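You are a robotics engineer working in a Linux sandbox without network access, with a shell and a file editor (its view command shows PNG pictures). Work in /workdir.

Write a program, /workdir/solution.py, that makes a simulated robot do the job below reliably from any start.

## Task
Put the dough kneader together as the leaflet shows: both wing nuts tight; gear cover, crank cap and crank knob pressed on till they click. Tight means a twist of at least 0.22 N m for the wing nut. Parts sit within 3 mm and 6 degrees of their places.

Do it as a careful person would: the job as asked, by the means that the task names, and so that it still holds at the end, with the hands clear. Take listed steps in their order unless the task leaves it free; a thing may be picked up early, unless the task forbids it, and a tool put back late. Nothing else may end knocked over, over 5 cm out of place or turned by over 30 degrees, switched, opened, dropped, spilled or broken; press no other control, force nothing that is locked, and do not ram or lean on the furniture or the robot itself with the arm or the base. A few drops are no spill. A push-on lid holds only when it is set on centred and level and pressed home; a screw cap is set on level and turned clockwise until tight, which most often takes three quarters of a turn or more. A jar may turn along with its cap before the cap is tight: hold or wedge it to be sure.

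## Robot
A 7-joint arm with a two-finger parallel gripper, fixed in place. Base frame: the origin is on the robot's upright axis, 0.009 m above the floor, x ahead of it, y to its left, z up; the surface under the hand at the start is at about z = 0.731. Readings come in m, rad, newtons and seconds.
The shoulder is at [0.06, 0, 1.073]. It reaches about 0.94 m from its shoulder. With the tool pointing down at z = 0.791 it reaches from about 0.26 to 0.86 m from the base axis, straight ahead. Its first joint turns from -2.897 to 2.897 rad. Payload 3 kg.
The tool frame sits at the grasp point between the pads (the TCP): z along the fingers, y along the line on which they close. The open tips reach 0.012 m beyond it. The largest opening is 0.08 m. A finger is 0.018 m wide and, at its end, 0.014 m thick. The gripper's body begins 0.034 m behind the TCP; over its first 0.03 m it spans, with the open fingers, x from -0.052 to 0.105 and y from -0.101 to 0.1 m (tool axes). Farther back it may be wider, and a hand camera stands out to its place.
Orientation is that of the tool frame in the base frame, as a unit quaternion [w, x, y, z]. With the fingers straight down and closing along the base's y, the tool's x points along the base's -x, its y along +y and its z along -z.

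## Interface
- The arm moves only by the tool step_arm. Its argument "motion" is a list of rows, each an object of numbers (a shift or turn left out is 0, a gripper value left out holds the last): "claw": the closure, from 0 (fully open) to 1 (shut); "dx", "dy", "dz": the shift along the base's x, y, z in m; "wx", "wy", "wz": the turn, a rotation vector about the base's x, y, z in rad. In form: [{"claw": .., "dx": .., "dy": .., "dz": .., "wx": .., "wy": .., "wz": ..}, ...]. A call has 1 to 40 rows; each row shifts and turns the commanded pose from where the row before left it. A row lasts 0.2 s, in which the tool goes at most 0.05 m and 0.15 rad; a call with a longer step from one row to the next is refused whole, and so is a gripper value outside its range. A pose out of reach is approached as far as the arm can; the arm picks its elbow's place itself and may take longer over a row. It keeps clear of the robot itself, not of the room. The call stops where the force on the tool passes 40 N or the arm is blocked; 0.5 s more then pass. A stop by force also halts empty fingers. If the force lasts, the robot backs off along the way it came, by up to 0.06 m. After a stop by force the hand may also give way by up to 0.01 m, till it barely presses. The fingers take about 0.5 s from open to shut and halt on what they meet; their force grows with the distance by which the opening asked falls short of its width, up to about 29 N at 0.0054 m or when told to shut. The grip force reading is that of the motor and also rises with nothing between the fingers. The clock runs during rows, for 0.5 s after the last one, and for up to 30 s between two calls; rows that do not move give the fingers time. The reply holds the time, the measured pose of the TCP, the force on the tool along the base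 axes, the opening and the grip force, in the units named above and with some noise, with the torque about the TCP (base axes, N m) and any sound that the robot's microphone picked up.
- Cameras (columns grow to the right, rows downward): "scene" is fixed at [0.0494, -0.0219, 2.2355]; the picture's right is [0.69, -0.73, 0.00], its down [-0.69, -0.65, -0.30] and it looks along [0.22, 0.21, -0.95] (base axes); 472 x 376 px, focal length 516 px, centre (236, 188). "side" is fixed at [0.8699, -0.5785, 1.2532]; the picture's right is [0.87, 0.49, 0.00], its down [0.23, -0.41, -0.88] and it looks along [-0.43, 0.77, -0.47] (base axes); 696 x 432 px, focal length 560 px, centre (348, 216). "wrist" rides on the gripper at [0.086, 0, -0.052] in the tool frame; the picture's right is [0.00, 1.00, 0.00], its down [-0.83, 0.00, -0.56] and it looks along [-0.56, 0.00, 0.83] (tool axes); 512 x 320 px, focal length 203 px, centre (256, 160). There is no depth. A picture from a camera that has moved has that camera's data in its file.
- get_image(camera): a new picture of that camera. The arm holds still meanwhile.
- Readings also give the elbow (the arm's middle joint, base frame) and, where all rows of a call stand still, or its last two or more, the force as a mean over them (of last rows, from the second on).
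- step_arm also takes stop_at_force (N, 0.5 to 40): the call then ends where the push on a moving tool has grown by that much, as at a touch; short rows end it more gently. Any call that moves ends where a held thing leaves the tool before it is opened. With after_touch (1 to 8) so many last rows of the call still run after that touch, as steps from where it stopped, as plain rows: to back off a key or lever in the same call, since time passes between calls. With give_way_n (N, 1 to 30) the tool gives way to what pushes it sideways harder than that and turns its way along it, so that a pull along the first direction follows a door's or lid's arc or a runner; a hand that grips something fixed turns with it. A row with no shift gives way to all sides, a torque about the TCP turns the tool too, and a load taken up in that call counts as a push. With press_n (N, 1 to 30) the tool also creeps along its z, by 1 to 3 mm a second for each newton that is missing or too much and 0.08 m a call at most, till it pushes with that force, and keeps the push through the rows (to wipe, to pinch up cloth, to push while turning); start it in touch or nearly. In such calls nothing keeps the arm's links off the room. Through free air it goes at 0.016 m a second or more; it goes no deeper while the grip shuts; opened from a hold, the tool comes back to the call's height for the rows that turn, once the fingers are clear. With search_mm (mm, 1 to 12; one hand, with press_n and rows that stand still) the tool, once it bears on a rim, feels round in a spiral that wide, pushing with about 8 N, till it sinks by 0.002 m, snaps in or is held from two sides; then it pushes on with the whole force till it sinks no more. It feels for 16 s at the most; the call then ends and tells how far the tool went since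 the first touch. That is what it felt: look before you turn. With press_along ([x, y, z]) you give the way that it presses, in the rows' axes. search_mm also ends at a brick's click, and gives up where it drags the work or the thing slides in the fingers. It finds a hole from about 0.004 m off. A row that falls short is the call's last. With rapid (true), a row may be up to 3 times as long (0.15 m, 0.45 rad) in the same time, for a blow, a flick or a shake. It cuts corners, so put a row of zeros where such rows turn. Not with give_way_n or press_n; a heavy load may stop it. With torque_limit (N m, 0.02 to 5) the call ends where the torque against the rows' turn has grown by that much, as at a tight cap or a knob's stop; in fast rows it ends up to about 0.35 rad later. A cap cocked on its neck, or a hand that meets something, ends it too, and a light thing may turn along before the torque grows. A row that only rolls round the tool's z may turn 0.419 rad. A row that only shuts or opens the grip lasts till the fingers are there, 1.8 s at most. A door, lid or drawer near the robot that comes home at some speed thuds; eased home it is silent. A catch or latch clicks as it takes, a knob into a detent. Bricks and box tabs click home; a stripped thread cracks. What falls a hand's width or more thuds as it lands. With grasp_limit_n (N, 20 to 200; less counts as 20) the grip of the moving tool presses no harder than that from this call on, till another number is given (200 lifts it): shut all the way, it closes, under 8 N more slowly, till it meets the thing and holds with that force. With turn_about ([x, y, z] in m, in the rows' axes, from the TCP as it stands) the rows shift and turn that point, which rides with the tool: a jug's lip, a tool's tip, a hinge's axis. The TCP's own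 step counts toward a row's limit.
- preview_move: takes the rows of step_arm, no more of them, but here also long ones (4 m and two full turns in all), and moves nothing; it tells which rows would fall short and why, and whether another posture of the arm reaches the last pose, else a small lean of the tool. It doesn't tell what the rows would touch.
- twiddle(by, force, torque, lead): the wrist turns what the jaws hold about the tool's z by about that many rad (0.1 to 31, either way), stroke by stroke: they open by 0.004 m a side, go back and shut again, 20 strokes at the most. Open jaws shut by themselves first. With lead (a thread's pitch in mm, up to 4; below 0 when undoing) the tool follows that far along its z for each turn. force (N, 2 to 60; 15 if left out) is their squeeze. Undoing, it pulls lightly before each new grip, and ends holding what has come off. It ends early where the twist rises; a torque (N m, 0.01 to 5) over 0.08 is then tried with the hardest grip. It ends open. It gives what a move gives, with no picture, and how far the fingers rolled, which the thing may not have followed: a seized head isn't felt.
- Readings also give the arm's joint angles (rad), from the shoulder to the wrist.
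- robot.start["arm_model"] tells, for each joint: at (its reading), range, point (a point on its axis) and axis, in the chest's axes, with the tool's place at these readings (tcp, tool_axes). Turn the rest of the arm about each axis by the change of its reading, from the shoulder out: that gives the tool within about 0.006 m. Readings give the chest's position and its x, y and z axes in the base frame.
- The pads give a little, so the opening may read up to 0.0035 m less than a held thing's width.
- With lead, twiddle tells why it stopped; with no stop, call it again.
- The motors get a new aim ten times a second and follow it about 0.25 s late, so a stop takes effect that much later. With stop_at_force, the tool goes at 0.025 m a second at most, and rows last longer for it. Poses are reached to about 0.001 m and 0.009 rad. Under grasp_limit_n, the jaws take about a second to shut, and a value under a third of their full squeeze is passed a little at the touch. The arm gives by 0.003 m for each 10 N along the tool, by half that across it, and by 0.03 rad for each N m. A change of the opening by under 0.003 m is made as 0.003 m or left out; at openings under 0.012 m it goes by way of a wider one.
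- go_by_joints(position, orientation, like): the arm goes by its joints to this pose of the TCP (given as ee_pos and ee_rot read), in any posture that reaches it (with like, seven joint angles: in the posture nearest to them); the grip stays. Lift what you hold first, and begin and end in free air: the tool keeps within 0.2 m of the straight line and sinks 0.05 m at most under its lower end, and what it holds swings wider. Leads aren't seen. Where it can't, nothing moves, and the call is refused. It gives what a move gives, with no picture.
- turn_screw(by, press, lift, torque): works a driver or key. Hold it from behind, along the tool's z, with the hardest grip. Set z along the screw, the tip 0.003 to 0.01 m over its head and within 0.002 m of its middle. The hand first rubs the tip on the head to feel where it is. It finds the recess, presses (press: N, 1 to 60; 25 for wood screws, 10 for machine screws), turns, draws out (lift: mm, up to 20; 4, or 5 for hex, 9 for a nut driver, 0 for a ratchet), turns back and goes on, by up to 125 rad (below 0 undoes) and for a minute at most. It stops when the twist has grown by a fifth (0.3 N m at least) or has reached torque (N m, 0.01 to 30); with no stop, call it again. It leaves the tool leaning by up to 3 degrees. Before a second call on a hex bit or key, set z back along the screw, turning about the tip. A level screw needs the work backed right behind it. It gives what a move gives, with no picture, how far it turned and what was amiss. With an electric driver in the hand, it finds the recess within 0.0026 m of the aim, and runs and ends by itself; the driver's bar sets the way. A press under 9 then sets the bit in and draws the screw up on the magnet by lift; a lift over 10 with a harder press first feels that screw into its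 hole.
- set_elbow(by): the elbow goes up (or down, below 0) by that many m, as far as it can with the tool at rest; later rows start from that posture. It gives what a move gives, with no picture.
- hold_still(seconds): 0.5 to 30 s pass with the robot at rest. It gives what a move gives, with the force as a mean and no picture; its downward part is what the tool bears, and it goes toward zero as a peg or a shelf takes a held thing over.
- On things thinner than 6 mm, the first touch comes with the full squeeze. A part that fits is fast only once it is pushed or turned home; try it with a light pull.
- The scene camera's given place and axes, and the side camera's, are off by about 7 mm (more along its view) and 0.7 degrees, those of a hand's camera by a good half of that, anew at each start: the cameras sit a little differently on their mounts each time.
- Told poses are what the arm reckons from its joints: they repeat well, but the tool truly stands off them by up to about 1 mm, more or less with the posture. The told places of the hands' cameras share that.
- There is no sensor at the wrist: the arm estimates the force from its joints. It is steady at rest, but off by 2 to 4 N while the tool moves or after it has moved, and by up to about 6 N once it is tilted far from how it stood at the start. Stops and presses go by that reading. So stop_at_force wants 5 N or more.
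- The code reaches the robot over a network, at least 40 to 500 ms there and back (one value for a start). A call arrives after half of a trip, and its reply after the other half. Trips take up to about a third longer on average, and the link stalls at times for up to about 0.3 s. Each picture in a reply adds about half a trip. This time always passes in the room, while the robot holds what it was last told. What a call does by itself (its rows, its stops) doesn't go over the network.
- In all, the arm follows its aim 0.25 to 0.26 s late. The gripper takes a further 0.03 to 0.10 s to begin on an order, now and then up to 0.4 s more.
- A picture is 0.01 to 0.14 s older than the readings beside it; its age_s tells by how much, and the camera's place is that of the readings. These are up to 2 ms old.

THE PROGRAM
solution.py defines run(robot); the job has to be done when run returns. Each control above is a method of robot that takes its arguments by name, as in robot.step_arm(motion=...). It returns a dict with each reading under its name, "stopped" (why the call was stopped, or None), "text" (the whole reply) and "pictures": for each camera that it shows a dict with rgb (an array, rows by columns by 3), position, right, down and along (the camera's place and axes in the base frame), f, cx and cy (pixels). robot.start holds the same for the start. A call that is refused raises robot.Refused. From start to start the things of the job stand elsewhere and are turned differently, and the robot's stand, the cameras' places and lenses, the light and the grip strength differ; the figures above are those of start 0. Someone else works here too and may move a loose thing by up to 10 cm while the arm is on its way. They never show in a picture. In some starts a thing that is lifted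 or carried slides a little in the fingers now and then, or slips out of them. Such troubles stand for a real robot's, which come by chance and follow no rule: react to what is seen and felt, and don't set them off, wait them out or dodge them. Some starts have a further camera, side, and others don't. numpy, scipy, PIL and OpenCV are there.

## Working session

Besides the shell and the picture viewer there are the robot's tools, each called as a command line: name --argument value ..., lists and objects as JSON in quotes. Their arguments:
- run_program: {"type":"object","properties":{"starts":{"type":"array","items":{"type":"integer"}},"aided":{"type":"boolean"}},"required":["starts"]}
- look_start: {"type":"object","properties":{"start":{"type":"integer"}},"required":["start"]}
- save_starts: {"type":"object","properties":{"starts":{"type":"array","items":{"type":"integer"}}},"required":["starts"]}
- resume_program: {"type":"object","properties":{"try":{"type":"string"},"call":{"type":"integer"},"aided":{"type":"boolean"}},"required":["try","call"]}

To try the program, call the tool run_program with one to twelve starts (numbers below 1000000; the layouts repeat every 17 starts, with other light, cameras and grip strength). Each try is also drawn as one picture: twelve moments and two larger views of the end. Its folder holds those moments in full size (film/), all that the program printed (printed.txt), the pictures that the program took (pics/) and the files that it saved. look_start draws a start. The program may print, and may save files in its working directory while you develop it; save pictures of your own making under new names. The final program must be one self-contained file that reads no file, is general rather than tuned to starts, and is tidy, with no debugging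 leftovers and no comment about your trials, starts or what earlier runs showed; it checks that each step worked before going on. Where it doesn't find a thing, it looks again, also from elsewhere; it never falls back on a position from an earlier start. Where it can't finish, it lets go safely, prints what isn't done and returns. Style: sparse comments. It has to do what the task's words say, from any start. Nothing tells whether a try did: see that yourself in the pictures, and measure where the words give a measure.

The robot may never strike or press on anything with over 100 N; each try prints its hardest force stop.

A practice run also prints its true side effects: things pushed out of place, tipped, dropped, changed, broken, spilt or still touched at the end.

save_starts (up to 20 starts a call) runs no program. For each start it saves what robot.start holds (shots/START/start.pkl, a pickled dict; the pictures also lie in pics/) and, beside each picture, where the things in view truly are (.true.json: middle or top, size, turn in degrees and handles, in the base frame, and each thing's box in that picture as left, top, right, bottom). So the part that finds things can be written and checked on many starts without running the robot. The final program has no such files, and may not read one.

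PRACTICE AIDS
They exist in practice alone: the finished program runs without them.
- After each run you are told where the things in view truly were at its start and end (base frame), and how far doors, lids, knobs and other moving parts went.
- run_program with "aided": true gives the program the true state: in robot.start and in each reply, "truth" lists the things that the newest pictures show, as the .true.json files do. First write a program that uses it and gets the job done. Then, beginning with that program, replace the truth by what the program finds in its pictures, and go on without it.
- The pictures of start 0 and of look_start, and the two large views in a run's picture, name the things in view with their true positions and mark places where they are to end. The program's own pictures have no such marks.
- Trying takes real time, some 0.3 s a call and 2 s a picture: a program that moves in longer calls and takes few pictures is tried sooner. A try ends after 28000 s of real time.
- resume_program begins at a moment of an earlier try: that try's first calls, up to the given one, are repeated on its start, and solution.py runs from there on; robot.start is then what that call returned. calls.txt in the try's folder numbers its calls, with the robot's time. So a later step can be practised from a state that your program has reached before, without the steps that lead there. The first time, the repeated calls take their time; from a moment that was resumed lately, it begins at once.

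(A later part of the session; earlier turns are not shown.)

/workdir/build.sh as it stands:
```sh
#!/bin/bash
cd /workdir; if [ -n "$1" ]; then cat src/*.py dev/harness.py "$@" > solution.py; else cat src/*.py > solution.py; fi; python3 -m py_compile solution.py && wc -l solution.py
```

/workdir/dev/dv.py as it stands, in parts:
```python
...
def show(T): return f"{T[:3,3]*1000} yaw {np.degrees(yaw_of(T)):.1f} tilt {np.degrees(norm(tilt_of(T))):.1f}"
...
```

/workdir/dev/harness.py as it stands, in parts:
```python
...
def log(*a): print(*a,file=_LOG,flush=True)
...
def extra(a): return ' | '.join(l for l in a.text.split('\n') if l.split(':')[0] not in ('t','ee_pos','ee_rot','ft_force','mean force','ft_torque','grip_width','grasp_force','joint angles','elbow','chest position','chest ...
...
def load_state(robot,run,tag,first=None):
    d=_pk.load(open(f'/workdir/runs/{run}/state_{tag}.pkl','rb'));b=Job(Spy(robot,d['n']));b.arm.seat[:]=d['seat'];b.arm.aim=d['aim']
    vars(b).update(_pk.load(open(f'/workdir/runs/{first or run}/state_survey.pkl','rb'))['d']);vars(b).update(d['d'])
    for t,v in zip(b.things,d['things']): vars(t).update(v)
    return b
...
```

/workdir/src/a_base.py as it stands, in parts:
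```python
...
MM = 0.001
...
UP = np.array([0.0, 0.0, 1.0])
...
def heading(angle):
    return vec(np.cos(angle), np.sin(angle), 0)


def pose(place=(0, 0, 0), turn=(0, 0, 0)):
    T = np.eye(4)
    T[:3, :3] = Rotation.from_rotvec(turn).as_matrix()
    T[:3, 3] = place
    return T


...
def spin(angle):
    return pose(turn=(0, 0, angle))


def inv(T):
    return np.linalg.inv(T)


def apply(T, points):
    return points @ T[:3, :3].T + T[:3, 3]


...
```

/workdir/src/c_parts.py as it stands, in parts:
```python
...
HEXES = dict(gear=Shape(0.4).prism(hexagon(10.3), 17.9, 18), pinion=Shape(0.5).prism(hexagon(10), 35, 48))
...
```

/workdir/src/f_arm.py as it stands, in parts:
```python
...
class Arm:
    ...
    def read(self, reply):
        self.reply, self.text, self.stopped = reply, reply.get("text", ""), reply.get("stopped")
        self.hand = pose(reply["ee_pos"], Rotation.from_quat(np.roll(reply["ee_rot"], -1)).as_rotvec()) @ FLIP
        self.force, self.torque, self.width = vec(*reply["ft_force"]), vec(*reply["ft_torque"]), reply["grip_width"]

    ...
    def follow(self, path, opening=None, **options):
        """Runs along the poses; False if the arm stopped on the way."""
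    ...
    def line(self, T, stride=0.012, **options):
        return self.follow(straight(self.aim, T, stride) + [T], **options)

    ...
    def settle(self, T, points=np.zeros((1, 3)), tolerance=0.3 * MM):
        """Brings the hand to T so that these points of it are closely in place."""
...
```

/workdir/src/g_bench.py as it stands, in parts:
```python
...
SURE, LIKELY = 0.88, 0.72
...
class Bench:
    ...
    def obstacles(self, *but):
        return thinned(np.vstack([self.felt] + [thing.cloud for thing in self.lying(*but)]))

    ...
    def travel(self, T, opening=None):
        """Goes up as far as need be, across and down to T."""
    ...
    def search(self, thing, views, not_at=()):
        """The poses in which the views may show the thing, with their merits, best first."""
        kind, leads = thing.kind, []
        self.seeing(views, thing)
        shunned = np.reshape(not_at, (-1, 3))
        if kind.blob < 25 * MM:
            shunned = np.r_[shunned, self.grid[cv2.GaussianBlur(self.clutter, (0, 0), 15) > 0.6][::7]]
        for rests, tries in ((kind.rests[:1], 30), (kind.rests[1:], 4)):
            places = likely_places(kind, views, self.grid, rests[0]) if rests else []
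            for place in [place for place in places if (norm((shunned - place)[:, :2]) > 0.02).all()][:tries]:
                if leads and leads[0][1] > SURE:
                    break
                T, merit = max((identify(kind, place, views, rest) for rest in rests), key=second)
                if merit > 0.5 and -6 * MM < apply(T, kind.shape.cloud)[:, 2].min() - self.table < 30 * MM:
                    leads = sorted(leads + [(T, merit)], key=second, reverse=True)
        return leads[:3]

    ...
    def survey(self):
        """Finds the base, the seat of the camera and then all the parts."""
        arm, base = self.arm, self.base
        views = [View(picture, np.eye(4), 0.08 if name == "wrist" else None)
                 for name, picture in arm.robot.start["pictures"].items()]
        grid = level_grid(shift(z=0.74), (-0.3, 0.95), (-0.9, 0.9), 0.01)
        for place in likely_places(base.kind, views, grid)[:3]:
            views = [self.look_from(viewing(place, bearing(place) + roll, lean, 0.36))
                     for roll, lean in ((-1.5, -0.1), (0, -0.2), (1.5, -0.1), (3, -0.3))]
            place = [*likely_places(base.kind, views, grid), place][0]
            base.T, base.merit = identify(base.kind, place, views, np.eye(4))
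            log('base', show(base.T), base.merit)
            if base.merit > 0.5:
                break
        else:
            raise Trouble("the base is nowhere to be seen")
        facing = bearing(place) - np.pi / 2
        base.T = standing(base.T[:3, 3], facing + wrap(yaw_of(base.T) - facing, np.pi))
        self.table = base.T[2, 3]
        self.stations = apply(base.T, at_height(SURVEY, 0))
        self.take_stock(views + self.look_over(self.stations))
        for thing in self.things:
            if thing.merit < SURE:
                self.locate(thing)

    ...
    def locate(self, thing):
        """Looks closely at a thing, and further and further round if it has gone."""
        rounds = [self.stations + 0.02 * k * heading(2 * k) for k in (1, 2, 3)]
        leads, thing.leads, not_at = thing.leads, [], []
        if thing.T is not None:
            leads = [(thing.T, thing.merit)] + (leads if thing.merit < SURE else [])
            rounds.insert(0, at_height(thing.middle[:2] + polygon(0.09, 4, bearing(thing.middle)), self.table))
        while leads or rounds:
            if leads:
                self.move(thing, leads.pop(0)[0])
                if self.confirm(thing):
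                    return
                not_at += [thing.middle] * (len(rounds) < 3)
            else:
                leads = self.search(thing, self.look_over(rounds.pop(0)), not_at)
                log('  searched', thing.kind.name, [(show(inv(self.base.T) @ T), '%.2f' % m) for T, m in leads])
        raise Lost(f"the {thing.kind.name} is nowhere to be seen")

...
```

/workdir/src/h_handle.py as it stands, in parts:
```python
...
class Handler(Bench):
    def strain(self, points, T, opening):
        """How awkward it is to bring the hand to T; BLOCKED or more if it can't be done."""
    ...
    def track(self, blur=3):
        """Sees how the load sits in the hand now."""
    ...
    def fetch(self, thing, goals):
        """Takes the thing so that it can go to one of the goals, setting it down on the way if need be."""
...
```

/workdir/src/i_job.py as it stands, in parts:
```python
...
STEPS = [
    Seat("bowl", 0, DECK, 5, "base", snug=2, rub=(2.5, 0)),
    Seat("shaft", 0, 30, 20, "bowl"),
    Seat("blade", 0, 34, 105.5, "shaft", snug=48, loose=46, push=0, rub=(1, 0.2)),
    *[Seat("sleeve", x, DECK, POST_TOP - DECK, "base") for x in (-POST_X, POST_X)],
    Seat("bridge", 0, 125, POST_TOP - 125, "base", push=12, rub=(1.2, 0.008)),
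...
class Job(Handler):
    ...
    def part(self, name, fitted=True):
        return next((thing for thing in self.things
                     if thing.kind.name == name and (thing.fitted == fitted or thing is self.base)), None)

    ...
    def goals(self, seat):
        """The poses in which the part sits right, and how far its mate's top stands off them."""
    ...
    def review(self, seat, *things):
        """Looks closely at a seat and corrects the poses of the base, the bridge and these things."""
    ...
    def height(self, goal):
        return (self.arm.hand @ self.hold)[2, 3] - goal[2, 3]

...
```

```bash
cd /workdir && cat src/i_job.py dev/harness.py tmp/full.py
```

```text
# ---------------------------------------------------------------- the job

class Seat:
    """Where a part goes on the base (mm). It meets its mate at the height entry above that, is pushed
    from the height snug on and let go at the height loose. rub: the circle and turn that work it in."""

    def __init__(self, name, x, z, entry, mate, snug=1.5, loose=0.0, push=8, rub=None, clicks=False):
        self.name, self.mate, self.push, self.rub, self.clicks = name, mate, push, rub, clicks
        self.place, self.entry, self.snug, self.loose = vec(x, 0, z) * MM, entry * MM, snug * MM, loose * MM


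STEPS = [
    Seat("bowl", 0, DECK, 5, "base", snug=2, rub=(2.5, 0)),
    Seat("shaft", 0, 30, 20, "bowl"),
    Seat("blade", 0, 34, 105.5, "shaft", snug=48, loose=46, push=0, rub=(1, 0.2)),
    *[Seat("sleeve", x, DECK, POST_TOP - DECK, "base") for x in (-POST_X, POST_X)],
    Seat("bridge", 0, 125, POST_TOP - 125, "base", push=12, rub=(1.2, 0.008)),
    *[Seat("washer", x, BRIDGE_TOP, 9.6, "base", snug=7, loose=5.5, push=0) for x in (-POST_X, POST_X)],
    *[Seat("nut", x, 134.6, 8, "base", snug=9, loose=7.5, push=5) for x in (-POST_X, POST_X)],
    Seat("bush", 0, 125, 35, "shaft", rub=(1, 0)),
    Seat("gear", 0, 141, 19, "shaft", rub=(0.8, 0.2)),
    Seat("pinion", PIN_X, BRIDGE_TOP, 21.5, "gear", rub=(0.6, 0.3)),
    Seat("cover", 0, BRIDGE_TOP, 19, "pinion", snug=4, push=30, rub=(1, 0.03), clicks=True),
    Seat("dripper", DRIPPER_X, 115.5, 17.5, "bridge"),
    Seat("rod", ROD_X, 67.5, 65.5, "bridge"),
    Seat("crank", PIN_X, 168, 13, "pinion", rub=(0.8, 0.15)),
    Seat("cap", PIN_X, 181, 9, "pinion", snug=5, push=30, rub=(0.8, 0), clicks=True),
    Seat("knob", PIN_X + CRANK_ARM, 176, 19, "crank", snug=6, push=30, clicks=True),
]


def spiral(k):
    return 0.45 * MM * np.sqrt(k) * heading(2.4 * k)


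class Job(Handler):
    reviewed = None

    def part(self, name, fitted=True):
        return next((thing for thing in self.things
                     if thing.kind.name == name and (thing.fitted == fitted or thing is self.base)), None)

    def nominal(self, seat):
        return self.base.T @ pose(seat.place)

    def goals(self, seat):
        """The poses in which the part sits right, and how far its mate's top stands off them."""
        bridge, mate = self.part("bridge"), self.part(seat.mate)
        T = self.nominal(seat)
        if bridge and mate is not self.base:
            T = at_level(standing(apply(bridge.T, seat.place * (1, 0, 0)), yaw_of(bridge.T)), T[2, 3])
        offset, period = np.zeros(3), KINDS[seat.name].period or TURN / 24
        if mate is not None:
            turned = yaw_of(inv(T) @ mate.T)
            if seat.mate == "shaft":
                offset = (apply(mate.T, 0.13 * UP) - T[:3, 3]) * (1, 1, 0)
            elif seat.name in ("shaft", "crank", "cap", "knob"):
                pin = dict(bowl=(0, 0, 25), pinion=(0, 0, 50), crank=(CRANK_ARM, 0, 25))[seat.mate]
                T[:2, 3] = apply(mate.T, vec(*pin) * MM)[:2]
            if seat.name in ("blade", "gear", "crank"):
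                T = T @ spin(wrap(turned, TURN / 6))
            elif seat.name == "pinion":
                T = T @ spin(-2.2 * wrap(turned, mate.kind.period))
        period = np.pi if seat.name in HEXES else period
        return [T @ spin(angle) for angle in np.arange(0, TURN - 0.01, period)], offset

    def review(self, seat, *things):
        """Looks closely at a seat and corrects the poses of the base, the bridge and these things."""
        top = apply(self.nominal(seat), UP * SHAPES[seat.name].bounds[1, 2])
        views = self.circle(top)
        T, edges = fit(self.base.kind.shape, self.base.T, self.seeing(views, self.base), (3, 3, 1, 0, 0, 2),
                       (4, 2.5, 1.5, 1, 0.7))
        log('  review base', show(inv(self.base.T) @ T), '%.2f' % edges)
        if edges > 0.45:
            self.move(self.base, T)
        else:
            self.locate(self.base)
            views = self.circle(apply(self.nominal(seat), UP * SHAPES[seat.name].bounds[1, 2]))
        for thing in dict.fromkeys((self.part("bridge"), *things)):
            if thing not in (None, self.base):
                kind = thing.kind
                self.seeing(views, thing)
                T, thing.merit = refine(kind, thing.T, views, 3)
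                T = levelled(kind, T, views)
                thing.T = keyed(kind, T, views) if kind.name == "pinion" else T
                log('  review', kind.name, show(inv(self.base.T) @ thing.T), '%.2f' % thing.merit)
        self.reviewed = seat

    def handy(self, thing, points):
        goals = [standing(self.base.T[:3, 3] + 0.2 * UP, yaw) for yaw in (0, 2, 4)]
        grasp, direct = self.choose_grasp(thing, goals, points)
        return direct and grasp.hold[2, 2] > 0.98

    def gather(self):
        """Moves the parts that lie out of easy reach, or not upright, while there is room for it."""
        to_come = np.vstack([apply(self.nominal(seat), SHAPES[seat.name].cloud) for seat in STEPS[:6]])
        for thing in self.things:
            points = thinned(np.r_[self.obstacles(thing), to_come])
            for _ in range(6):
                if thing.kind.name in ("base", "bowl", *TIPPY) or self.handy(thing, points):
                    break
                try:
                    self.locate(thing)
                    grasp, _ = self.choose_grasp(thing, [], self.obstacles(thing))
                    if grasp is None or self.handy(thing, points):
                        break
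                    self.take(thing, grasp)
                    self.put_down(points)
                except Trouble as trouble:
                    self.recover(trouble)

    def height(self, goal):
        return (self.arm.hand @ self.hold)[2, 3] - goal[2, 3]

    def rub(self, circle, turn, rows=24):
        """Works the part about its place under a light push."""
        centre = self.arm.aim @ self.hold
        path = [pose(heading(0.9 * k) * circle * size) @ centre @ spin(turn * size * np.sin(0.4 * k)) @ inv(self.hold)
                for k, size in enumerate(np.sqrt(abs(np.sin(np.arange(rows + 1) * np.pi / rows))))]
        self.arm.follow(path + path[-1:] * 2, press_n=5, press_along=[0, 0, -1])

    def insert(self, seat):
        """Lowers the part onto its seat, feeling round where it catches."""
        arm, points = self.arm, self.obstacles()
        goals, offset = self.goals(seat)
        goal = min(goals, key=lambda T: self.strain(points, T @ inv(self.hold), arm.width + 0.01)
                   - 2 * (seat.name == "nut") * roll_of(T @ inv(self.hold)))

        def aimed(height, miss=np.zeros(3)):
            lead = offset * ramp(height, seat.entry - 0.022, seat.entry - 0.006)
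            return pose(miss + lead + height * UP) @ goal @ inv(self.hold)

        self.travel(aimed(seat.entry + 0.025))
        tips = np.outer((1, -1), (POST_X * MM * (seat.name == "bridge"), 0, 0))
        for _ in range(2):
            self.track()
            arm.settle(aimed(seat.entry + 3 * MM), apply(self.hold, tips))
        log('  settled', show(inv(goal) @ arm.hand @ self.hold), offset * 1000)
        centre, misses, deepest = np.zeros(3), 0, seat.entry
        for attempt in range(30):
            heights = [self.height(goal)]
            while heights[-1] > seat.loose - 2 * MM:
                heights.append(heights[-1] - (5 if seat.loose + 0.01 < heights[-1] < seat.entry - 0.018 else 2) * MM)
            miss = centre + spiral(misses)
            arm.follow([aimed(max(z, seat.loose - 2 * MM), miss) for z in heights + heights[-1:]], stop_at_force=7)
            log('  lower', attempt, show(inv(goal) @ arm.hand @ self.hold), arm.force, extra(arm)[:40])
            if self.height(goal) > seat.snug and seat.rub and misses % 3 == 0:
                self.rub(seat.rub[0] * MM * (1 + misses / 12), seat.rub[1])
                log('  rub', show(inv(goal) @ arm.hand @ self.hold), arm.force, extra(arm))
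            if self.height(goal) < seat.snug or misses % 3 == 1:
                self.track()
            if self.height(goal) < seat.snug:
                return goal
            misses += 1
            if self.height(goal) < deepest - 3 * MM:
                centre, misses, deepest = miss, 0, self.height(goal)
            lifted = self.height(goal) + 2 * MM
            arm.follow([aimed(lifted, miss)] * 2 + [aimed(lifted, centre + spiral(misses))] * 2)
        arm.line(aimed(seat.entry + 0.02), 5 * MM)
        raise Trouble(f"the {seat.name} does not go in")

    def push_home(self, seat, goal):
        arm = self.arm
        if seat.name == "bridge":
            self.rub(seat.rub[0] * MM, seat.rub[1])
        for force in (12, 20, 30) if seat.clicks else [seat.push] * bool(seat.push):
            arm.press(force)
            log('  press', force, show(inv(goal) @ arm.hand @ self.hold), arm.force, extra(arm))

    def watch_nut(self, nut, seat):
        """The height of the nut above its seat."""
        bridge, view = self.part("bridge"), self.arm.look()
        T, _ = fit(bridge.kind.shape, bridge.T, self.seeing([view], bridge), (1, 1, 0, 0, 0, 0.5))
        self.move(self.base, T @ inv(bridge.T) @ self.base.T)
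        self.seeing([view], nut)
        nut.T, edges = max((fit(nut.kind.shape, shift(z=z * MM) @ nut.T @ spin(angle), [view], (0.2, 0.2, 2, 0, 0, 20))
                            for z in (0, -1) for angle in np.arange(10) * np.pi / 10), key=second)
        log('   nut', show(inv(self.nominal(seat)) @ nut.T), '%.2f' % edges)
        if edges < 0.3:
            raise Trouble("the nut came off its post")
        return nut.T[2, 3] - self.nominal(seat)[2, 3]

    def roll(self, angle, step, **options):
        count = int(np.ceil(abs(angle) / step))
        path = [self.arm.aim @ spin(angle * min(k / count, 1)) for k in range(1, count + 2)]
        return self.arm.follow(path, **options)

    def tighten(self, seat):
        """Starts the held nut, spins it down by its wings and twists it tight."""
        arm, nut = self.arm, self.held
        self.roll(ROLLS[0] + 0.1 - roll_of(arm.aim), 0.14, press_n=5)
        nut.T, nut.fitted = at_level(self.nominal(seat), (arm.hand @ self.hold)[2, 3]), True
        self.held, arm.loaded = None, False
        for stroke in range(30):
            arm.follow([arm.hand] * 2, 0.05)
            self.roll(2.2 - roll_of(arm.aim), 0.4, rapid=True)
            gap = self.watch_nut(nut, seat)
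            roll = ROLLS[1] - (ROLLS[1] - roll_of(nut.T) + 0.2) % np.pi
            hand = standing(nut.T[:3, 3] + 15 * MM * UP, bearing(nut.T[:3, 3]) + roll)
            arm.follow(swing(arm.aim, hand, 0.005, 0.4) + [hand] * 2, rapid=True)
            arm.trust(0.6)
            angle = max(ROLLS[0] - roll, -np.pi - 0.4)
            if gap > 1.2 * MM:
                arm.follow([hand] * 2, 0.019)
                self.roll(angle, 0.4, rapid=True, torque_limit=0.45)
            else:
                arm.follow([hand] * 4, 0)
                self.roll(angle, 0.06, torque_limit=0.45)
                twist = arm.torque[2]
                log('   twist', arm.torque, arm.force, extra(arm))
                arm.jaws(0.05)
                log('   open', arm.torque)
                if twist - arm.torque[2] > 0.33:
                    nut.T = standing(nut.T[:3, 3], yaw_of(arm.hand) + 0.45)
                    return arm.rise(0.03)
        arm.rise(0.03)
        raise Lost("the nut does not get tight")

    def recover(self, trouble):
        """Notes where a load was lost."""
        log('TROUBLE', trouble, extra(self.arm))
        if isinstance(trouble, Lost):
            raise trouble
        if self.held and not self.arm.loaded:
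            self.held.T, self.held = at_level(self.arm.hand @ self.hold, self.table), None
        self.reviewed = None

    def attempt(self, seat, thing, following):
        if self.reviewed is None or abs(self.reviewed.place[0] - seat.place[0]) > 0.05:
            self.review(seat, self.part(seat.mate))
        if not self.held:
            self.fetch(thing, [shift(z=seat.loose) @ goal for goal in self.goals(seat)[0]])
        goal = self.insert(seat)
        self.push_home(seat, goal)
        if seat.name == "nut":
            self.tighten(seat)
        else:
            self.let_go()
            thing.T, thing.fitted = goal, True
        self.review(seat, thing, following and self.part(following.mate))
        miss = thing.middle - apply(self.goals(seat)[0][0], thing.kind.middle)
        log('  PLACED', seat.name, miss * 1000, np.degrees(norm(tilt_of(thing.T))), thing.merit)
        if thing.merit < 0.5 or norm(miss) > 2.5 * MM or norm(tilt_of(thing.T)) > 0.08:
            raise Trouble(f"the {seat.name} does not sit right")

    def mount(self, seat, following):
        thing = self.part(seat.name, fitted=False)
        for _ in range(6):
            try:
                return self.attempt(seat, thing, following)
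            except Trouble as trouble:
                thing.fitted = False
                self.recover(trouble)
        raise Lost(f"the {seat.name} could not be fitted")


# ======== development harness
import pickle as _pk, time as _tm, re as _re, os as _os, resource as _rs
np.set_printoptions(precision=2,suppress=True,linewidth=200)
_LOG=open('log.txt','w')
def log(*a): print(*a,file=_LOG,flush=True)
def show(T): return f"{T[:3,3]*1000} yaw {np.degrees(yaw_of(T)):.1f} tilt {np.degrees(tilt_of(T)[:2]).round(1)}"
def extra(a): return ' | '.join(l for l in a.text.split('\n') if l.split(':')[0] not in ('t','ee_pos','ee_rot','ft_force','mean force','ft_torque','grip_width','grasp_force','joint angles','elbow','chest position','chest axes','stops so far') and not l.startswith('joints allow'))
class Spy:
    def __init__(s,robot,n=0): s._r=robot;s.start=robot.start;s.Refused=robot.Refused;s.n=n;s.p=0;s.f=open('texts.txt','w')
    def __getattr__(s,name):
        fn=getattr(s._r,name)
        def call(**kw):
            o=fn(**kw);s.n+=1;s.p+=name=='get_image'
            print('#',s.n,name,{k:(len(v) if k=='motion' else v) for k,v in kw.items()},'\n',o.get('text'),file=s.f,flush=True)
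            for l in o.get('text','').split('\n'):
                if 'sound' in l or 'heard' in l: log('   SOUND',s.n,l)
            return o
        return call
def save_state(b,tag):
    n=b.arm.robot.n
    d={k:v for k,v in vars(b).items() if k in ('table','stations','grid','clutter')} if tag=='survey' else {'table':b.table}
    _pk.dump(dict(n=n,d=d,seat=b.arm.seat,aim=b.arm.aim,things=[{k:v for k,v in vars(t).items() if k!='kind'} for t in b.things]),open(f'state_{tag}.pkl','wb'))
    log('== state',tag,'call',n,'pic',b.arm.robot.p,'t',b.arm.reply['t'],'cpu %.0f'%_tm.process_time(),'MB',_rs.getrusage(0).ru_maxrss//1024,_tm.strftime('%H:%M:%S'))
def load_state(robot,run,tag,first=None):
    d=_pk.load(open(f'/workdir/runs/{run}/state_{tag}.pkl','rb'));b=Job(Spy(robot,d['n']));b.arm.seat[:]=d['seat'];b.arm.aim=d['aim']
    vars(b).update(_pk.load(open(f'/workdir/runs/{first or run}/state_survey.pkl','rb'))['d']);vars(b).update(d['d'])
    for t,v in zip(b.things,d['things']): vars(t).update(v)
    return b
def steps(b,first=0,last=99):
    for k in range(first,min(last+1,len(STEPS))):
        log('STEP',k,STEPS[k].name);b.mount(STEPS[k],(STEPS+[None])[k+1]);save_state(b,k)
def run(robot):
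    b=Job(Spy(robot));b.survey();save_state(b,'survey');b.gather();save_state(b,'gather');steps(b)
```

```bash
cd /workdir && python3 - <<'E'
import re
p='src/g_bench.py';s=open(p).read()
s=s.replace("if leads and leads[0][1] > SURE:","if leads and leads[0][1] > SURE + 0.15 * (kind.name in HEXES):")
s=s.replace("            if thing.merit < SURE:\n                self.locate(thing)","            if thing.merit < SURE or thing.kind.name in HEXES:\n                self.locate(thing)")
s=s.replace("leads = [(thing.T, thing.merit)] + (leads if thing.merit < SURE else [])","leads = [(thing.T, thing.merit)] + leads")
open(p,'w').write(s)
E
./build.sh tmp/full.py
```

```text
1610 solution.py
```

run_program --starts '[4]'

```text
start 4: the program crashed; ended at 1382 s after 715 calls; force stops 0; side effects: none; picture: runs/019_start4/film.png
truly, at the start (base frame, m): kneader base middle [0.506, 0.173, 0.818], turned -59.0 degrees; kneader bowl middle [0.349, 0.558, 0.8], turned -122.0 degrees; drive shaft middle [0.382, 0.343, 0.82], turned -57.0 degrees; dough blade middle [0.227, 0.413, 0.78], turned -141.0 degrees; pillar sleeve middle [0.491, 0.414, 0.807], turned -57.0 degrees; pillar sleeve middle [0.436, 0.379, 0.807], turned -57.0 degrees; kneader bridge middle [0.71, -0.153, 0.781], turned 33.0 degrees; post washer middle [0.5, -0.069, 0.763], turned -57.0 degrees; post washer middle [0.53, -0.115, 0.763], turned -57.0 degrees; brass bush middle [0.664, -0.099, 0.763], turned -57.0 degrees; large gear middle [0.559, -0.06, 0.764], turned 55.0 degrees; steel pinion middle [0.428, -0.032, 0.775], turned -106.0 degrees; kneader crank middle [0.665, 0.008, 0.768], turned -57.0 degrees; breaker rod middle [0.254, 0.338, 0.795], turned -57.0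 degrees; water dripper middle [0.38, 0.075, 0.769], turned 105.0 degrees; wing nut middle [0.623, -0.13, 0.764], turned -19.0 degrees
truly, at the end (base frame, m): kneader base middle [0.505, 0.173, 0.818], turned -59.0 degrees; kneader bowl middle [0.505, 0.174, 0.812], turned -165.0 degrees; drive shaft middle [0.506, 0.174, 0.842], turned -121.0 degrees; dough blade middle [0.497, 0.179, 0.806], turned 179.0 degrees; pillar sleeve middle [0.568, 0.07, 0.819], turned -41.0 degrees; pillar sleeve middle [0.443, 0.275, 0.819], turned -13.0 degrees; kneader bridge middle [0.505, 0.172, 0.886], turned -59.0 degrees; brass bush middle [0.664, -0.1, 0.763], turned -57.0 degrees; large gear middle [0.559, -0.06, 0.764], turned 55.0 degrees; steel pinion middle [0.428, -0.032, 0.775], turned -106.0 degrees; kneader crank middle [0.665, 0.008, 0.768], turned -57.0 degrees; breaker rod middle [0.254, 0.338, 0.795], turned -57.0 degrees; water dripper middle [0.38, 0.075, 0.769], turned 105.0 degrees; wing nut middle [0.442, 0.275, 0.89], turned 113.0 degrees; wing nut middle [0.563, -0.141, 0.764], turned 94.0 degrees; gear cover middle [0.725, 0.054, 0.77], turned -57.0 degrees
Traceback (most recent call last):
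  File "solution.py", line 1610, in run
    b=Job(Spy(robot));b.survey();save_state(b,'survey');b.gather();save_state(b,'gather');steps(b)
                                                                                          ~~~~~^^^
  File "solution.py", line 1608, in steps
    log('STEP',k,STEPS[k].name);b.mount(STEPS[k],(STEPS+[None])[k+1]);save_state(b,k)
                                ~~~~~~~^^^^^^^^^^^^^^^^^^^^^^^^^^^^^^
  File "solution.py", line 1574, in mount
    self.recover(trouble)
    ~~~~~~~~~~~~^^^^^^^^^
  File "solution.py", line 1544, in recover
    raise trouble
  File "solution.py", line 1571, in mount
    return self.attempt(seat, thing, following)
           ~~~~~~~~~~~~^^^^^^^^^^^^^^^^^^^^^^^^
  File "solution.py", line 1557, in attempt
    self.tighten(seat)
    ~~~~~~~~~~~~^^^^^^
  File "solution.py", line 1538, in tighten
    raise Lost("the nut does not get tight")
<run_path>.Lost: the nut does not get tight
```

```bash
cd /workdir && ls runs | tail -3; d=$(ls -d runs/019*); ls $d | head -40; wc -l $d/log.txt; grep -E "STEP|PLACED|TROUBLE|SOUND|== state" $d/log.txt | cut -c1-200 | head -80
```

```text
017_start4
018_start4
019_start4
calls.txt
film
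film.png
log.txt
pics
printed.txt
solution.py
state_0.pkl
state_1.pkl
state_2.pkl
state_3.pkl
state_4.pkl
state_5.pkl
state_6.pkl
state_7.pkl
state_gather.pkl
state_survey.pkl
texts.txt
318 runs/019_start4/log.txt
== state survey call 70 pic 33 t 157.0 cpu 45 MB 196 00:31:23
== state gather call 70 pic 33 t 157.0 cpu 50 MB 196 00:31:29
STEP 0 bowl
  PLACED bowl [0.36 1.36 0.63] 3.8218941192829884e-10 0.8650397991994979
== state 0 call 112 pic 46 t 249.2 cpu 54 MB 196 00:33:05
STEP 1 shaft
  PLACED shaft [ 0.9  -0.25 -0.1 ] 3.917720305524714e-10 0.9405941528527404
== state 1 call 147 pic 56 t 318.5 cpu 55 MB 196 00:34:29
STEP 2 blade
  PLACED blade [1.26 1.   0.42] 1.334370762822769e-10 0.9162558170846837
== state 2 call 177 pic 66 t 382.7 cpu 56 MB 196 00:35:39
STEP 3 sleeve
  PLACED sleeve [-0.02  0.13 -0.68] 2.2339484662325157e-10 0.9512542314489179
== state 3 call 219 pic 79 t 468.8 cpu 58 MB 196 00:37:11
STEP 4 sleeve
TROUBLE the sleeve does not go in 
  PLACED sleeve [ 0.55  0.02 -0.43] 1.7783408509776302e-10 0.9460947603124329
== state 4 call 354 pic 108 t 714.6 cpu 60 MB 196 00:43:51
STEP 5 bridge
  PLACED bridge [ 0.97 -0.76 -0.53] 6.101174376234611e-10 0.9420975877389619
== state 5 call 394 pic 121 t 800.2 cpu 61 MB 196 00:45:30
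STEP 6 washer
  PLACED washer [-0.18  0.42 -0.47] 4.315521478708949e-12 0.8259582359854818
== state 6 call 427 pic 134 t 868.2 cpu 63 MB 196 00:46:44
STEP 7 washer
  PLACED washer [ 0.57 -0.43 -0.28] 2.1381440044070336e-12 0.8281871501862035
== state 7 call 479 pic 149 t 965.4 cpu 65 MB 196 00:49:18
STEP 8 nut
TROUBLE the nut does not get tight 
```

```bash
cd /workdir && d=runs/019_start4; awk '/STEP 4/,/STEP 5/' $d/log.txt | cut -c1-170 | (head -22; echo ...; tail -22); awk '/STEP 8/,0' $d/log.txt | cut -c1-200 | head -50
```

```text
STEP 4 sleeve
  review base [-0.15  0.6  -0.06] yaw 0.4 tilt [-0.  0.] 0.81
  closeup sleeve [ 0.84 -0.37 -0.86] yaw 3.4 tilt [-0.  0.] 1.10
  grasp sleeve -1.9 [  0.  -0. -98.] yaw -85.2 tilt [0. 0.] cost 0.2 roll 0.44 lean 0 True
  closed 0.0198 [-1.3  0.3  1.1] [-0.14 -0.23 -0.09] yaw 0.2 tilt [-0.1  0.1]
   track [-0.15  0.01  0.3 ] yaw -0.0 tilt [ 0.  -0.3] [0.9  0.9  0.9  0.66 0.9 ] 0.0198
   track [ 0.04  0.07 -0.13] yaw 0.0 tilt [-0.1 -0.1] [0.85 0.85 0.85 0.61 0.85] 0.0198
   track [ 0.16 -0.   -0.13] yaw 0.0 tilt [ 0. -0.] [0.88 0.88 0.88 0.59 0.88] 0.0198
  settled [ -0.19  -0.77 125.61] yaw -0.1 tilt [-0.4 -0.1] [0. 0. 0.]
  lower 0 [ -0.32   0.17 108.81] yaw -0.1 tilt [0.1 0.1] [-2.1  0.  -0.4] stopped in row 12: the force on the tool
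  lower 1 [  0.08   0.27 108.71] yaw -0.1 tilt [0.1 0.1] [-1.2  1.3  2.5] stopped in row 5: the force on the tool 
  lower 2 [ -0.02   0.37 108.71] yaw -0.1 tilt [0.1 0.1] [-0.6  0.9  1.2] stopped in row 6: the force on the tool 
   track [-0.02  0.07  0.18] yaw 0.0 tilt [0.4 0.1] [0.88 0.88 0.88 0.64 0.88] 0.0198
  lower 3 [  0.18  -0.27 108.59] yaw -0.1 tilt [ 0.1 -0. ] [-1.   0.   2.4] stopped in row 5: the force on the tool 
  lower 4 [  0.62   0.88 108.29] yaw -0.1 tilt [-0.  -0.1] [-1.  -0.5  0.6] stopped in row 6: the force on the tool 
  lower 5 [ -0.18  -0.04 108.59] yaw -0.0 tilt [ 0.1 -0.1] [-1.3  0.6  2.1] stopped in row 5: the force on the tool 
   track [-0.04  0.01  0.12] yaw 0.0 tilt [ 0.  -0.2] [0.88 0.89 0.89 0.64 0.89] 0.0198
  lower 6 [  0.43  -0.1  108.61] yaw -0.1 tilt [ 0.2 -0. ] [-0.6  1.2  1.4] stopped in row 6: the force on the tool 
  lower 7 [  0.07   1.66 108.61] yaw -0.1 tilt [ 0.2 -0.1] [-0.8  1.1  1.8] stopped in row 5: the force on the tool 
  lower 8 [ -0.14  -0.34 108.71] yaw -0.1 tilt [ 0.2 -0.1] [0.3 1.4 1.3] stopped in row 6: the force on the tool 
   track [-0.03  0.04  0.11] yaw -0.0 tilt [ 0.1 -0.2] [0.89 0.89 0.89 0.65 0.89] 0.0198
  lower 9 [  1.04   0.66 108.82] yaw -0.1 tilt [ 0.  -0.1] [-1.1  1.   2. ] stopped in row 5: the force on the tool 
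...
  lower 27 [  1.31  -1.05 108.68] yaw 0.2 tilt [-0.2  0.5] [-1.7  0.9  2.1] stopped in row 5: the force on the tool 
  lower 28 [ -0.33   1.9  108.78] yaw 0.2 tilt [-0. -0.] [ 0.9 -0.2  1.4] stopped in row 6: the force on the tool 
  lower 29 [ -0.44  -0.74 108.38] yaw 0.3 tilt [ 0.3 -0.1] [-0.5  0.   1.2] stopped in row 6: the force on the tool 
   track [-0.06  0.    0.06] yaw -0.0 tilt [ 0.1 -0.8] [0.88 0.88 0.88 0.63 0.88] 0.019
TROUBLE the sleeve does not go in 
  review base [-0.56  0.13  0.14] yaw -0.1 tilt [-0.  0.] 0.79
   track [-0.08 -0.16  0.18] yaw 0.0 tilt [ 0.  -0.6] [0.84 0.85 0.84 0.64 0.85] 0.0187
   track [-0.04 -0.02  0.04] yaw -0.0 tilt [-0.  -0.1] [0.87 0.87 0.87 0.66 0.87] 0.0187
  settled [ -0.11  -0.18 125.23] yaw -0.2 tilt [-0.1  0.1] [0. 0. 0.]
  lower 0 [  0.45  -0.22 108.63] yaw 0.2 tilt [-0.  0.] [0.  0.1 2.2] stopped in row 11: the force on the tool
  lower 1 [  0.38   0.07 108.63] yaw 0.2 tilt [-0.  0.] [0.4 0.7 1.2] stopped in row 6: the force on the tool 
  lower 2 [ -0.49   0.52 108.63] yaw 0.2 tilt [-0.  -0.1] [-0.7 -0.4  1.4] stopped in row 5: the force on the tool 
   track [-0.06 -0.01  0.01] yaw 0.0 tilt [-0.1 -0.1] [0.85 0.85 0.85 0.64 0.86] 0.0185
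  lower 3 [  0.26  -0.07 108.65] yaw 0.2 tilt [ 0.2 -0.2] [0.6 0.3 0.7] stopped in row 5: the force on the tool 
  lower 4 [ 0.84  0.49 -0.55] yaw 0.2 tilt [ 0.2 -0.2] [-0.6 -1.1  2.2] stopped in row 30: the force on the tool
   track [-0.03  0.09 -0.05] yaw -0.0 tilt [-0.  0.] [0.83 0.83 0.83 0.67 0.83] 0.0185
  press 8 [ 1.1   0.16 -0.59] yaw 0.2 tilt [ 0.1 -0.2] [-2.8 -1.   8.6] 
  review base [ 0.66 -0.16 -0.32] yaw 0.0 tilt [-0.  0.] 0.77
  review sleeve [120.26   0.49  19.57] yaw 43.0 tilt [-0.  0.] 0.95
  PLACED sleeve [ 0.55  0.02 -0.43] 1.7783408509776302e-10 0.9460947603124329
== state 4 call 354 pic 108 t 714.6 cpu 60 MB 196 00:43:51
STEP 5 bridge
STEP 8 nut
  review base [-0.17 -0.   -0.09] yaw 0.0 tilt [-0.  0.] 0.78
  review bridge [  1.07   0.06 124.51] yaw 0.2 tilt [-0.4  0. ] 0.95
  closeup nut [-0.37  0.82 -1.22] yaw 0.1 tilt [0. 0.] 1.02
  grasp nut -0.8 [  0.  -0. -14.] yaw -180.0 tilt [0. 0.] cost 1.1 roll -0.10 lean 0 True
  closed 0.015 [-0.6 -0.1  0.2] [ 0.35 -0.02  0.05] yaw 0.0 tilt [-0.2 -0.2]
   track [0.47 0.22 0.94] yaw -0.1 tilt [0.2 1.7] [0.57 0.57 0.56 0.34 0.58] 0.015
   track [ 0.18  0.13 -0.3 ] yaw -7.0 tilt [0.  0.1] [0.45 0.54 0.54 0.31 0.53] 0.015
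   track [-0.09 -0.14  0.32] yaw -0.3 tilt [0.1 0.8] [0.5  0.51 0.51 0.42 0.5 ] 0.015
  settled [ 0.26  0.29 11.1 ] yaw 0.3 tilt [-0.1 -0.1] [0. 0. 0.]
  lower 0 [0.22 0.18 7.8 ] yaw 0.3 tilt [-0.2 -0.1] [-2.1  1.3 -0.1] stopped in row 4: the force on the tool 
   track [ 0.03  0.01 -0.5 ] yaw -3.7 tilt [-0.   2.1] [0.57 0.57 0.56 0.38 0.57] 0.0147
  press 5 [0.64 0.22 7.31] yaw -3.4 tilt [-0.  -2.2] [-3.4  0.3  4.7] 
   nut [ 0.13 -0.07  6.44] yaw -14.3 tilt [0. 0.] 0.58
   nut [0.09 0.01 6.14] yaw 30.7 tilt [0. 0.] 0.57
   nut [ 0.12 -0.05  5.03] yaw 38.1 tilt [0. 0.] 0.60
   nut [0.01 0.05 4.67] yaw 40.9 tilt [-0.  0.] 0.58
   nut [ 0.06 -0.03  3.64] yaw 43.9 tilt [-0.  0.] 0.62
   nut [0.   0.03 3.45] yaw 47.0 tilt [-0.  0.] 0.59
   nut [0.03 0.01 2.6 ] yaw 42.9 tilt [-0.  0.] 0.63
   nut [ 0.1  -0.05  1.92] yaw 44.5 tilt [-0.  0.] 0.61
   nut [-0.02  0.07  1.5 ] yaw 47.3 tilt [-0.  0.] 0.61
   nut [ 0.06 -0.04  0.77] yaw 51.3 tilt [-0.  0.] 0.58
   twist [-0.08  0.09  0.08] [ 3.3 -0.1  0.9] 
   open [-0.12  0.09  0.06]
   nut [0.04 0.02 0.04] yaw -141.6 tilt [-0.  0.] 0.59
   twist [-0.22 -0.02  0.  ] [ 0.6  1.3 -0.2] 
   open [-0.25 -0.05 -0.04]
   nut [ 0.01  0.07 -0.5 ] yaw 26.8 tilt [-0.  0.] 0.59
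   twist [-0.24  0.14  0.18] [-0.2  1.2 -1. ] stopped in row 8: the torque grew by the amount asked; the commanded pose is now the measured one
   open [-0.23  0.04  0.08]
   nut [ 0.06  0.02 -0.46] yaw -162.7 tilt [-0.  0.] 0.59
   twist [-0.1   0.1   0.08] [-0.4  0.9 -0.3] stopped in row 6: the torque grew by the amount asked; the commanded pose is now the measured one
   open [-0.11  0.05  0.04]
   nut [ 0.04  0.05 -0.41] yaw -162.9 tilt [-0.  0.] 0.58
   twist [-0.22  0.08  0.01] [-1.   0.9 -0.8] stopped in row 9: the torque grew by the amount asked; the commanded pose is now the measured one
   open [-0.21  0.12 -0.05]
   nut [ 0.06  0.07 -0.89] yaw -169.2 tilt [-0.  0.] 0.57
   twist [-0.33  0.17  0.07] [ 0.5  1.1 -0.7] stopped in row 7: the torque grew by the amount asked; the commanded pose is now the measured one
   open [-0.31  0.23  0.09]
   nut [ 0.11  0.02 -0.47] yaw -170.6 tilt [-0.  0.] 0.55
   twist [-0.08 -0.15 -0.08] [-1.1 -1.1 -0.8] stopped in row 7: the torque grew by the amount asked; the commanded pose is now the measured one
   open [-0.09 -0.21 -0.09]
   nut [ 0.08  0.07 -0.22] yaw -171.8 tilt [-0.  0.] 0.54
   twist [-0.19 -0.05  0.11] [-2.6  0.2 -0.8] stopped in row 7: the torque grew by the amount asked; the commanded pose is now the measured one
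   open [-0.2   0.    0.04]
   nut [ 0.15  0.01 -0.51] yaw -172.6 tilt [-0.  0.] 0.56
   twist [ 0.02  0.08 -0.11] [-1.   0.1 -0.1] stopped in row 7: the torque grew by the amount asked; the commanded pose is now the measured one
   open [-0.03  0.02 -0.09]
   nut [ 0.1   0.07 -0.43] yaw -173.2 tilt [-0.  0.] 0.58
```

```bash
cd /workdir && d=runs/019_start4; grep -n -B3 -A14 "torque grew" $d/texts.txt | sed -n 1,20p | cut -c1-220; awk '/STEP 8/,0' $d/log.txt | grep "   nut" | tail -12 | cut -c1-80; awk '/STEP 2/,/STEP 4/' $d/log.txt | grep -E "lower|rub|settled|press" | cut -c1-140;  awk '/STEP 5/,/STEP 8/' $d/log.txt | grep -E "STEP|lower|rub|settled|press" | cut -c1-140; grep -l search_mm runs/*/solution.py
```

```text
6048-joints allow a turn about the tool's z of: [3.316, -2.443]
6049-chest position: [-0.0, 0.0, 1.073]
6050-chest axes: [[1.0, 0.0, 0.0], [0.0, 1.0, 0.0], [0.0, 0.0, 1.0]]
6051:stopped in row 8: the torque grew by the amount asked; the commanded pose is now the measured one
6052-# 588 step_arm {'motion': 1} 
6053- t: 1192.8
6054-ee_pos: [0.4453, 0.2752, 0.8948]
6055-ee_rot: [0.001, 0.826, -0.564, -0.001]
6056-ft_force: [-0.2, 0.8, -0.9]
6057-mean force: [-0.29, 0.88, -0.94]
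6058-ft_torque: [-0.23, 0.04, 0.08]
6059-grip_width: 0.0503
6060-grasp_force: 0.0
6061-joint angles: [0.232, 0.093, 0.382, 2.485, -0.061, 0.574, -1.281]
6062-elbow: [0.156, 0.054, 1.3811]
6063-joints allow a turn about the tool's z of: [3.316, -2.443]
6064-chest position: [-0.0, 0.0, 1.073]
6065-chest axes: [[1.0, 0.0, 0.0], [0.0, 1.0, 0.0], [0.0, 0.0, 1.0]]
--
6133-joints allow a turn about the tool's z of: [3.316, -2.967]
   nut [ 0.1   0.07 -0.43] yaw -173.2 tilt [-0.  0.] 0.58
   nut [ 0.11  0.06 -0.46] yaw -173.2 tilt [-0.  0.] 0.54
   nut [ 0.18 -0.04 -0.51] yaw -5.7 tilt [-0.  0.] 0.59
   nut [ 0.27 -0.13 -0.7 ] yaw -5.4 tilt [-0.  0.] 0.58
   nut [ 0.22 -0.07 -0.38] yaw -6.0 tilt [-0.  0.] 0.55
   nut [ 0.2  -0.03 -0.25] yaw -6.1 tilt [-0.  0.] 0.57
   nut [ 0.31 -0.12 -0.63] yaw -6.1 tilt [-0.  0.] 0.59
   nut [ 0.27 -0.06 -0.45] yaw 172.6 tilt [-0.  0.] 0.57
   nut [ 0.26 -0.05 -0.37] yaw 172.6 tilt [-0.  0.] 0.57
   nut [ 0.22  0.01 -0.23] yaw 171.6 tilt [-0.  0.] 0.58
   nut [ 0.22  0.02 -0.27] yaw 171.3 tilt [-0.  0.] 0.56
   nut [ 0.28 -0.03 -0.42] yaw 171.3 tilt [-0.  0.] 0.57
  settled [  2.18  -0.38 108.43] yaw 0.5 tilt [-0.2 -0.1] [1.26 1.11 0.  ]
  lower 0 [ 0.6   0.29 43.63] yaw -0.1 tilt [-0.3 -0.2] [-2.5  0.5  0.4] 
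  settled [  0.03  -0.06 125.11] yaw 0.1 tilt [-0.2  0. ] [0. 0. 0.]
  lower 0 [  1.12   0.51 108.32] yaw 0.2 tilt [ 0.3 -0.3] [ 0.9  0.5 -0.1] stopped in row 13: the force on the tool
  lower 1 [  1.19   0.58 108.52] yaw 0.2 tilt [ 0.3 -0.3] [-0.1  0.3  0.7] stopped in row 5: the force on the tool 
  lower 2 [ 0.78  0.45 -0.49] yaw 0.2 tilt [ 0.1 -0.2] [-0.8 -0.1  3.9] 
  press 8 [ 1.54  1.45 -0.46] yaw 0.1 tilt [ 0.8 -0.7] [-3.4 -2.2  9.1] 
STEP 5 bridge
  settled [ 0.14  0.06 20.77] yaw -0.0 tilt [0.1 0.2] [0. 0. 0.]
  lower 0 [ 0.39  0.18 -0.03] yaw -0.1 tilt [ 0.1 -0.2] [-1.2 -0.1 -0.3] stopped in row 14: the force on the tool
  press 12 [0.18 0.59 0.  ] yaw 0.0 tilt [ 0.1 -0.1] [-2.4  0.4  8.6] 
STEP 6 washer
  settled [-0.24 -0.17 12.33] yaw 0.1 tilt [0.2 0.1] [0. 0. 0.]
  lower 0 [-0.06  0.09  4.23] yaw 0.1 tilt [0.1 0. ] [-2.   0.7  1.5] 
STEP 7 washer
  settled [ 0.24 -0.17 12.63] yaw -0.0 tilt [ 0.2 -0. ] [0. 0. 0.]
  lower 0 [-0.28  0.3   7.33] yaw -0.0 tilt [ 0.1 -0.1] [-0.3  0.9  0.2] stopped in row 7: the force on the tool 
  lower 1 [-0.44  0.47  7.53] yaw -0.1 tilt [ 0.2 -0.1] [-0.8  0.7  0.6] stopped in row 5: the force on the tool 
  lower 2 [-0.01  1.25  7.27] yaw -0.1 tilt [ 0.1 -0. ] [-1.3  0.1  0. ] stopped in row 4: the force on the tool 
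  lower 3 [-0.93  1.22  7.17] yaw -0.1 tilt [ 0.1 -0. ] [-1.2 -0.9  0.4] stopped in row 5: the force on the tool 
  lower 4 [-0.44  0.52  7.07] yaw -0.1 tilt [ 0.1 -0. ] [ 0.5 -0.6  0.5] stopped in row 5: the force on the tool 
  lower 5 [-0.9   1.74  9.6 ] yaw -0.1 tilt [-0.2  0.1] [-0.2  0.7 -1.1] stopped in row 4: the force on the tool 
  lower 6 [-2.06  1.44 10.  ] yaw -0.1 tilt [-0.2  0.1] [ 0.5  1.5 -1.5] stopped in row 5: the force on the tool 
  lower 7 [0.05 1.27 7.5 ] yaw -0.1 tilt [-0.2  0.1] [-0.5  0.1 -0.5] stopped in row 6: the force on the tool 
STEP 8 nut
runs/009_start4/solution.py
runs/010_start4/solution.py
runs/011_start4/solution.py
runs/012_start4/solution.py
```

```bash
cd /workdir && for r in 009 010 011 012; do grep -n "search_mm" runs/${r}_start4/solution.py | cut -c1-200; ls runs/${r}_start4 | tr '\n' ' '; echo; grep -h -i -E "search|spiral|sank|first touch" runs/${r}_start4/*.txt | cut -c1-260 | head -5; done; grep -n "search_mm" runs/*/calls.txt | cut -c1-200 | head
```

```text
1005:        a.follow([a.aim]*5,press_n=8,search_mm=4);log('  search',a.text.split('ee_pos')[0],show(inv(g)@a.hand@b.hold))
calls.txt film film.png log.txt pics printed.txt solution.py state_blade3.pkl state_bowl1.pkl state_bridge6.pkl state_shaft2.pkl state_sleeve4.pkl state_sleeve5.pkl state_survey.pkl texts.txt 
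1005:        a.follow([a.aim]*5,press_n=8,search_mm=4);log('  search',a.text.split('ee_pos')[0],show(inv(g)@a.hand@b.hold))
calls.txt film film.png log.txt pics printed.txt solution.py texts.txt 
1007:    if not ok and (a.hand@b.hold)[2,3]-g[2,3]>.003: press(b,g,8,search_mm=4)
calls.txt film film.png log.txt pics printed.txt solution.py state_blade3.pkl state_bowl1.pkl state_bridge6.pkl state_shaft2.pkl state_sleeve4.pkl state_sleeve5.pkl state_washer7.pkl state_washer8.pkl texts.txt 
  press 8 {'search_mm': 4} [1.62 2.44 2.17] yaw 0.0 tilt [-0.7  0.7] [-1.8  0.   1.8] the tool went since the first touch: [0.0047, -0.0012, -0.0181] | stopped in row 6: it sank and bears again, or is held from two sides; the commanded pose is now the measured
# 88 step_arm {'motion': 6, 'press_n': 8, 'press_along': [0, 0, -1], 'search_mm': 4} 
the tool went since the first touch: [0.0047, -0.0012, -0.0181]
stopped in row 6: it sank and bears again, or is held from two sides; the commanded pose is now the measured one
1007:    if not ok and (a.hand@b.hold)[2,3]-g[2,3]>.003: press(b,g,8,search_mm=4)
calls.txt film film.png log.txt pics printed.txt solution.py state_nutA.pkl state_nutB.pkl texts.txt 
```

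```bash
cd /workdir && cat > tmp/e20.py <<'E'
def run(robot):
    b=load_state(robot,'019_start4',3);arm=b.arm;seat=STEPS[4];thing=b.part('sleeve',False)
    b.review(seat);b.fetch(thing,b.goals(seat)[0])
    points=b.obstacles();goals,_=b.goals(seat)
    goal=min(goals,key=lambda T:b.strain(points,T@inv(b.hold),arm.width+0.01))
    aimed=lambda h,m=np.zeros(3):pose(m+h*UP)@goal@inv(b.hold)
    b.travel(aimed(seat.entry+0.025));b.track();arm.settle(aimed(seat.entry+3*MM),apply(b.hold,np.zeros((1,3))))
    rng=np.random.default_rng(0)
    def star(r,turn,rows,force):
        c=arm.aim@b.hold
        path=[pose(heading(0.7*(k//4))*r*np.sin(k*np.pi/2)*min(1,(k+4)/12))@c@spin(turn*np.sin(k*np.pi/4))@inv(b.hold) for k in range(rows+1)]
        arm.follow(path,press_n=force,press_along=[0,0,-1])
    def spir(r,turn,rows,force):
        c=arm.aim@b.hold
        path=[pose(heading(0.9*k)*r*np.sin(k*np.pi/rows))@c@spin(turn*np.sin(k*np.pi/6))@inv(b.hold) for k in range(rows+1)]
        arm.follow(path,press_n=force,press_along=[0,0,-1])
    methods=dict(search=lambda:arm.follow([arm.aim]*3,press_n=6,press_along=[0,0,-1],search_mm=2),star=lambda:star(2*MM,0.1,16,5),spir=lambda:spir(1.2*MM,0.25,24,5))
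    for trial in range(21):
        name=list(methods)[trial%3];m=heading(rng.uniform(0,7))*0.7*MM
        arm.follow([aimed(z*MM,m) for z in np.arange(b.height(goal)/MM,103,-2)],stop_at_force=7)
        h0=b.height(goal)
        if h0>0.107:
            t=arm.reply['t'];methods[name]()
            log(name,m*1000,'%.1f'%(h0/MM),show(inv(goal)@arm.hand@b.hold),arm.force,'%.1f'%(arm.reply['t']-t),extra(arm)[:120])
        else: log('free',m*1000)
        arm.line(aimed(0.112),0.006)
        if trial%3==2:b.track()
E
./build.sh tmp/e20.py
```

```text
1635 solution.py
```

resume_program --try "019_start4" --call 219

```text
start 4: the program ran to its end; ended at 687 s after 85 calls; force stops 0; side effects: kn pillar0 is still touched; picture: runs/020_start4/film.png
truly, at the start (base frame, m): kneader base middle [0.506, 0.173, 0.818], turned -59.0 degrees; kneader bowl middle [0.349, 0.558, 0.8], turned -122.0 degrees; drive shaft middle [0.382, 0.343, 0.82], turned -57.0 degrees; dough blade middle [0.227, 0.413, 0.78], turned -141.0 degrees; pillar sleeve middle [0.491, 0.414, 0.807], turned -57.0 degrees; pillar sleeve middle [0.436, 0.379, 0.807], turned -57.0 degrees; kneader bridge middle [0.71, -0.153, 0.781], turned 33.0 degrees; post washer middle [0.5, -0.069, 0.763], turned -57.0 degrees; post washer middle [0.53, -0.115, 0.763], turned -57.0 degrees; brass bush middle [0.664, -0.099, 0.763], turned -57.0 degrees; large gear middle [0.559, -0.06, 0.764], turned 55.0 degrees; steel pinion middle [0.428, -0.032, 0.775], turned -106.0 degrees; kneader crank middle [0.665, 0.008, 0.768], turned -57.0 degrees; breaker rod middle [0.254, 0.338, 0.795], turned -57.0 degrees; water dripper middle [0.38, 0.075, 0.769], turned 105.0 degrees; wing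 nut middle [0.623, -0.13, 0.764], turned -19.0 degrees
truly, at the end (base frame, m): kneader base middle [0.506, 0.173, 0.818], turned -59.0 degrees; kneader bowl middle [0.507, 0.174, 0.812], turned -166.0 degrees; drive shaft middle [0.508, 0.174, 0.842], turned -122.0 degrees; dough blade middle [0.499, 0.179, 0.806], turned 178.0 degrees; pillar sleeve middle [0.567, 0.07, 0.932], turned -43.0 degrees; pillar sleeve middle [0.446, 0.277, 0.819], turned -14.0 degrees; kneader bridge middle [0.71, -0.153, 0.781], turned 33.0 degrees; post washer middle [0.53, -0.115, 0.763], turned -57.0 degrees; brass bush middle [0.664, -0.099, 0.763], turned -57.0 degrees; large gear middle [0.559, -0.06, 0.764], turned 55.0 degrees; steel pinion middle [0.428, -0.032, 0.775], turned -106.0 degrees; kneader crank middle [0.665, 0.008, 0.768], turned -57.0 degrees; breaker rod middle [0.254, 0.338, 0.795], turned -57.0 degrees; water dripper middle [0.38, 0.075, 0.769], turned 105.0 degrees; wing nut middle [0.623, -0.13, 0.764], turned -19.0 degrees; wing nut middle [0.563, -0.141, 0.764], turned 94.0 degrees
```

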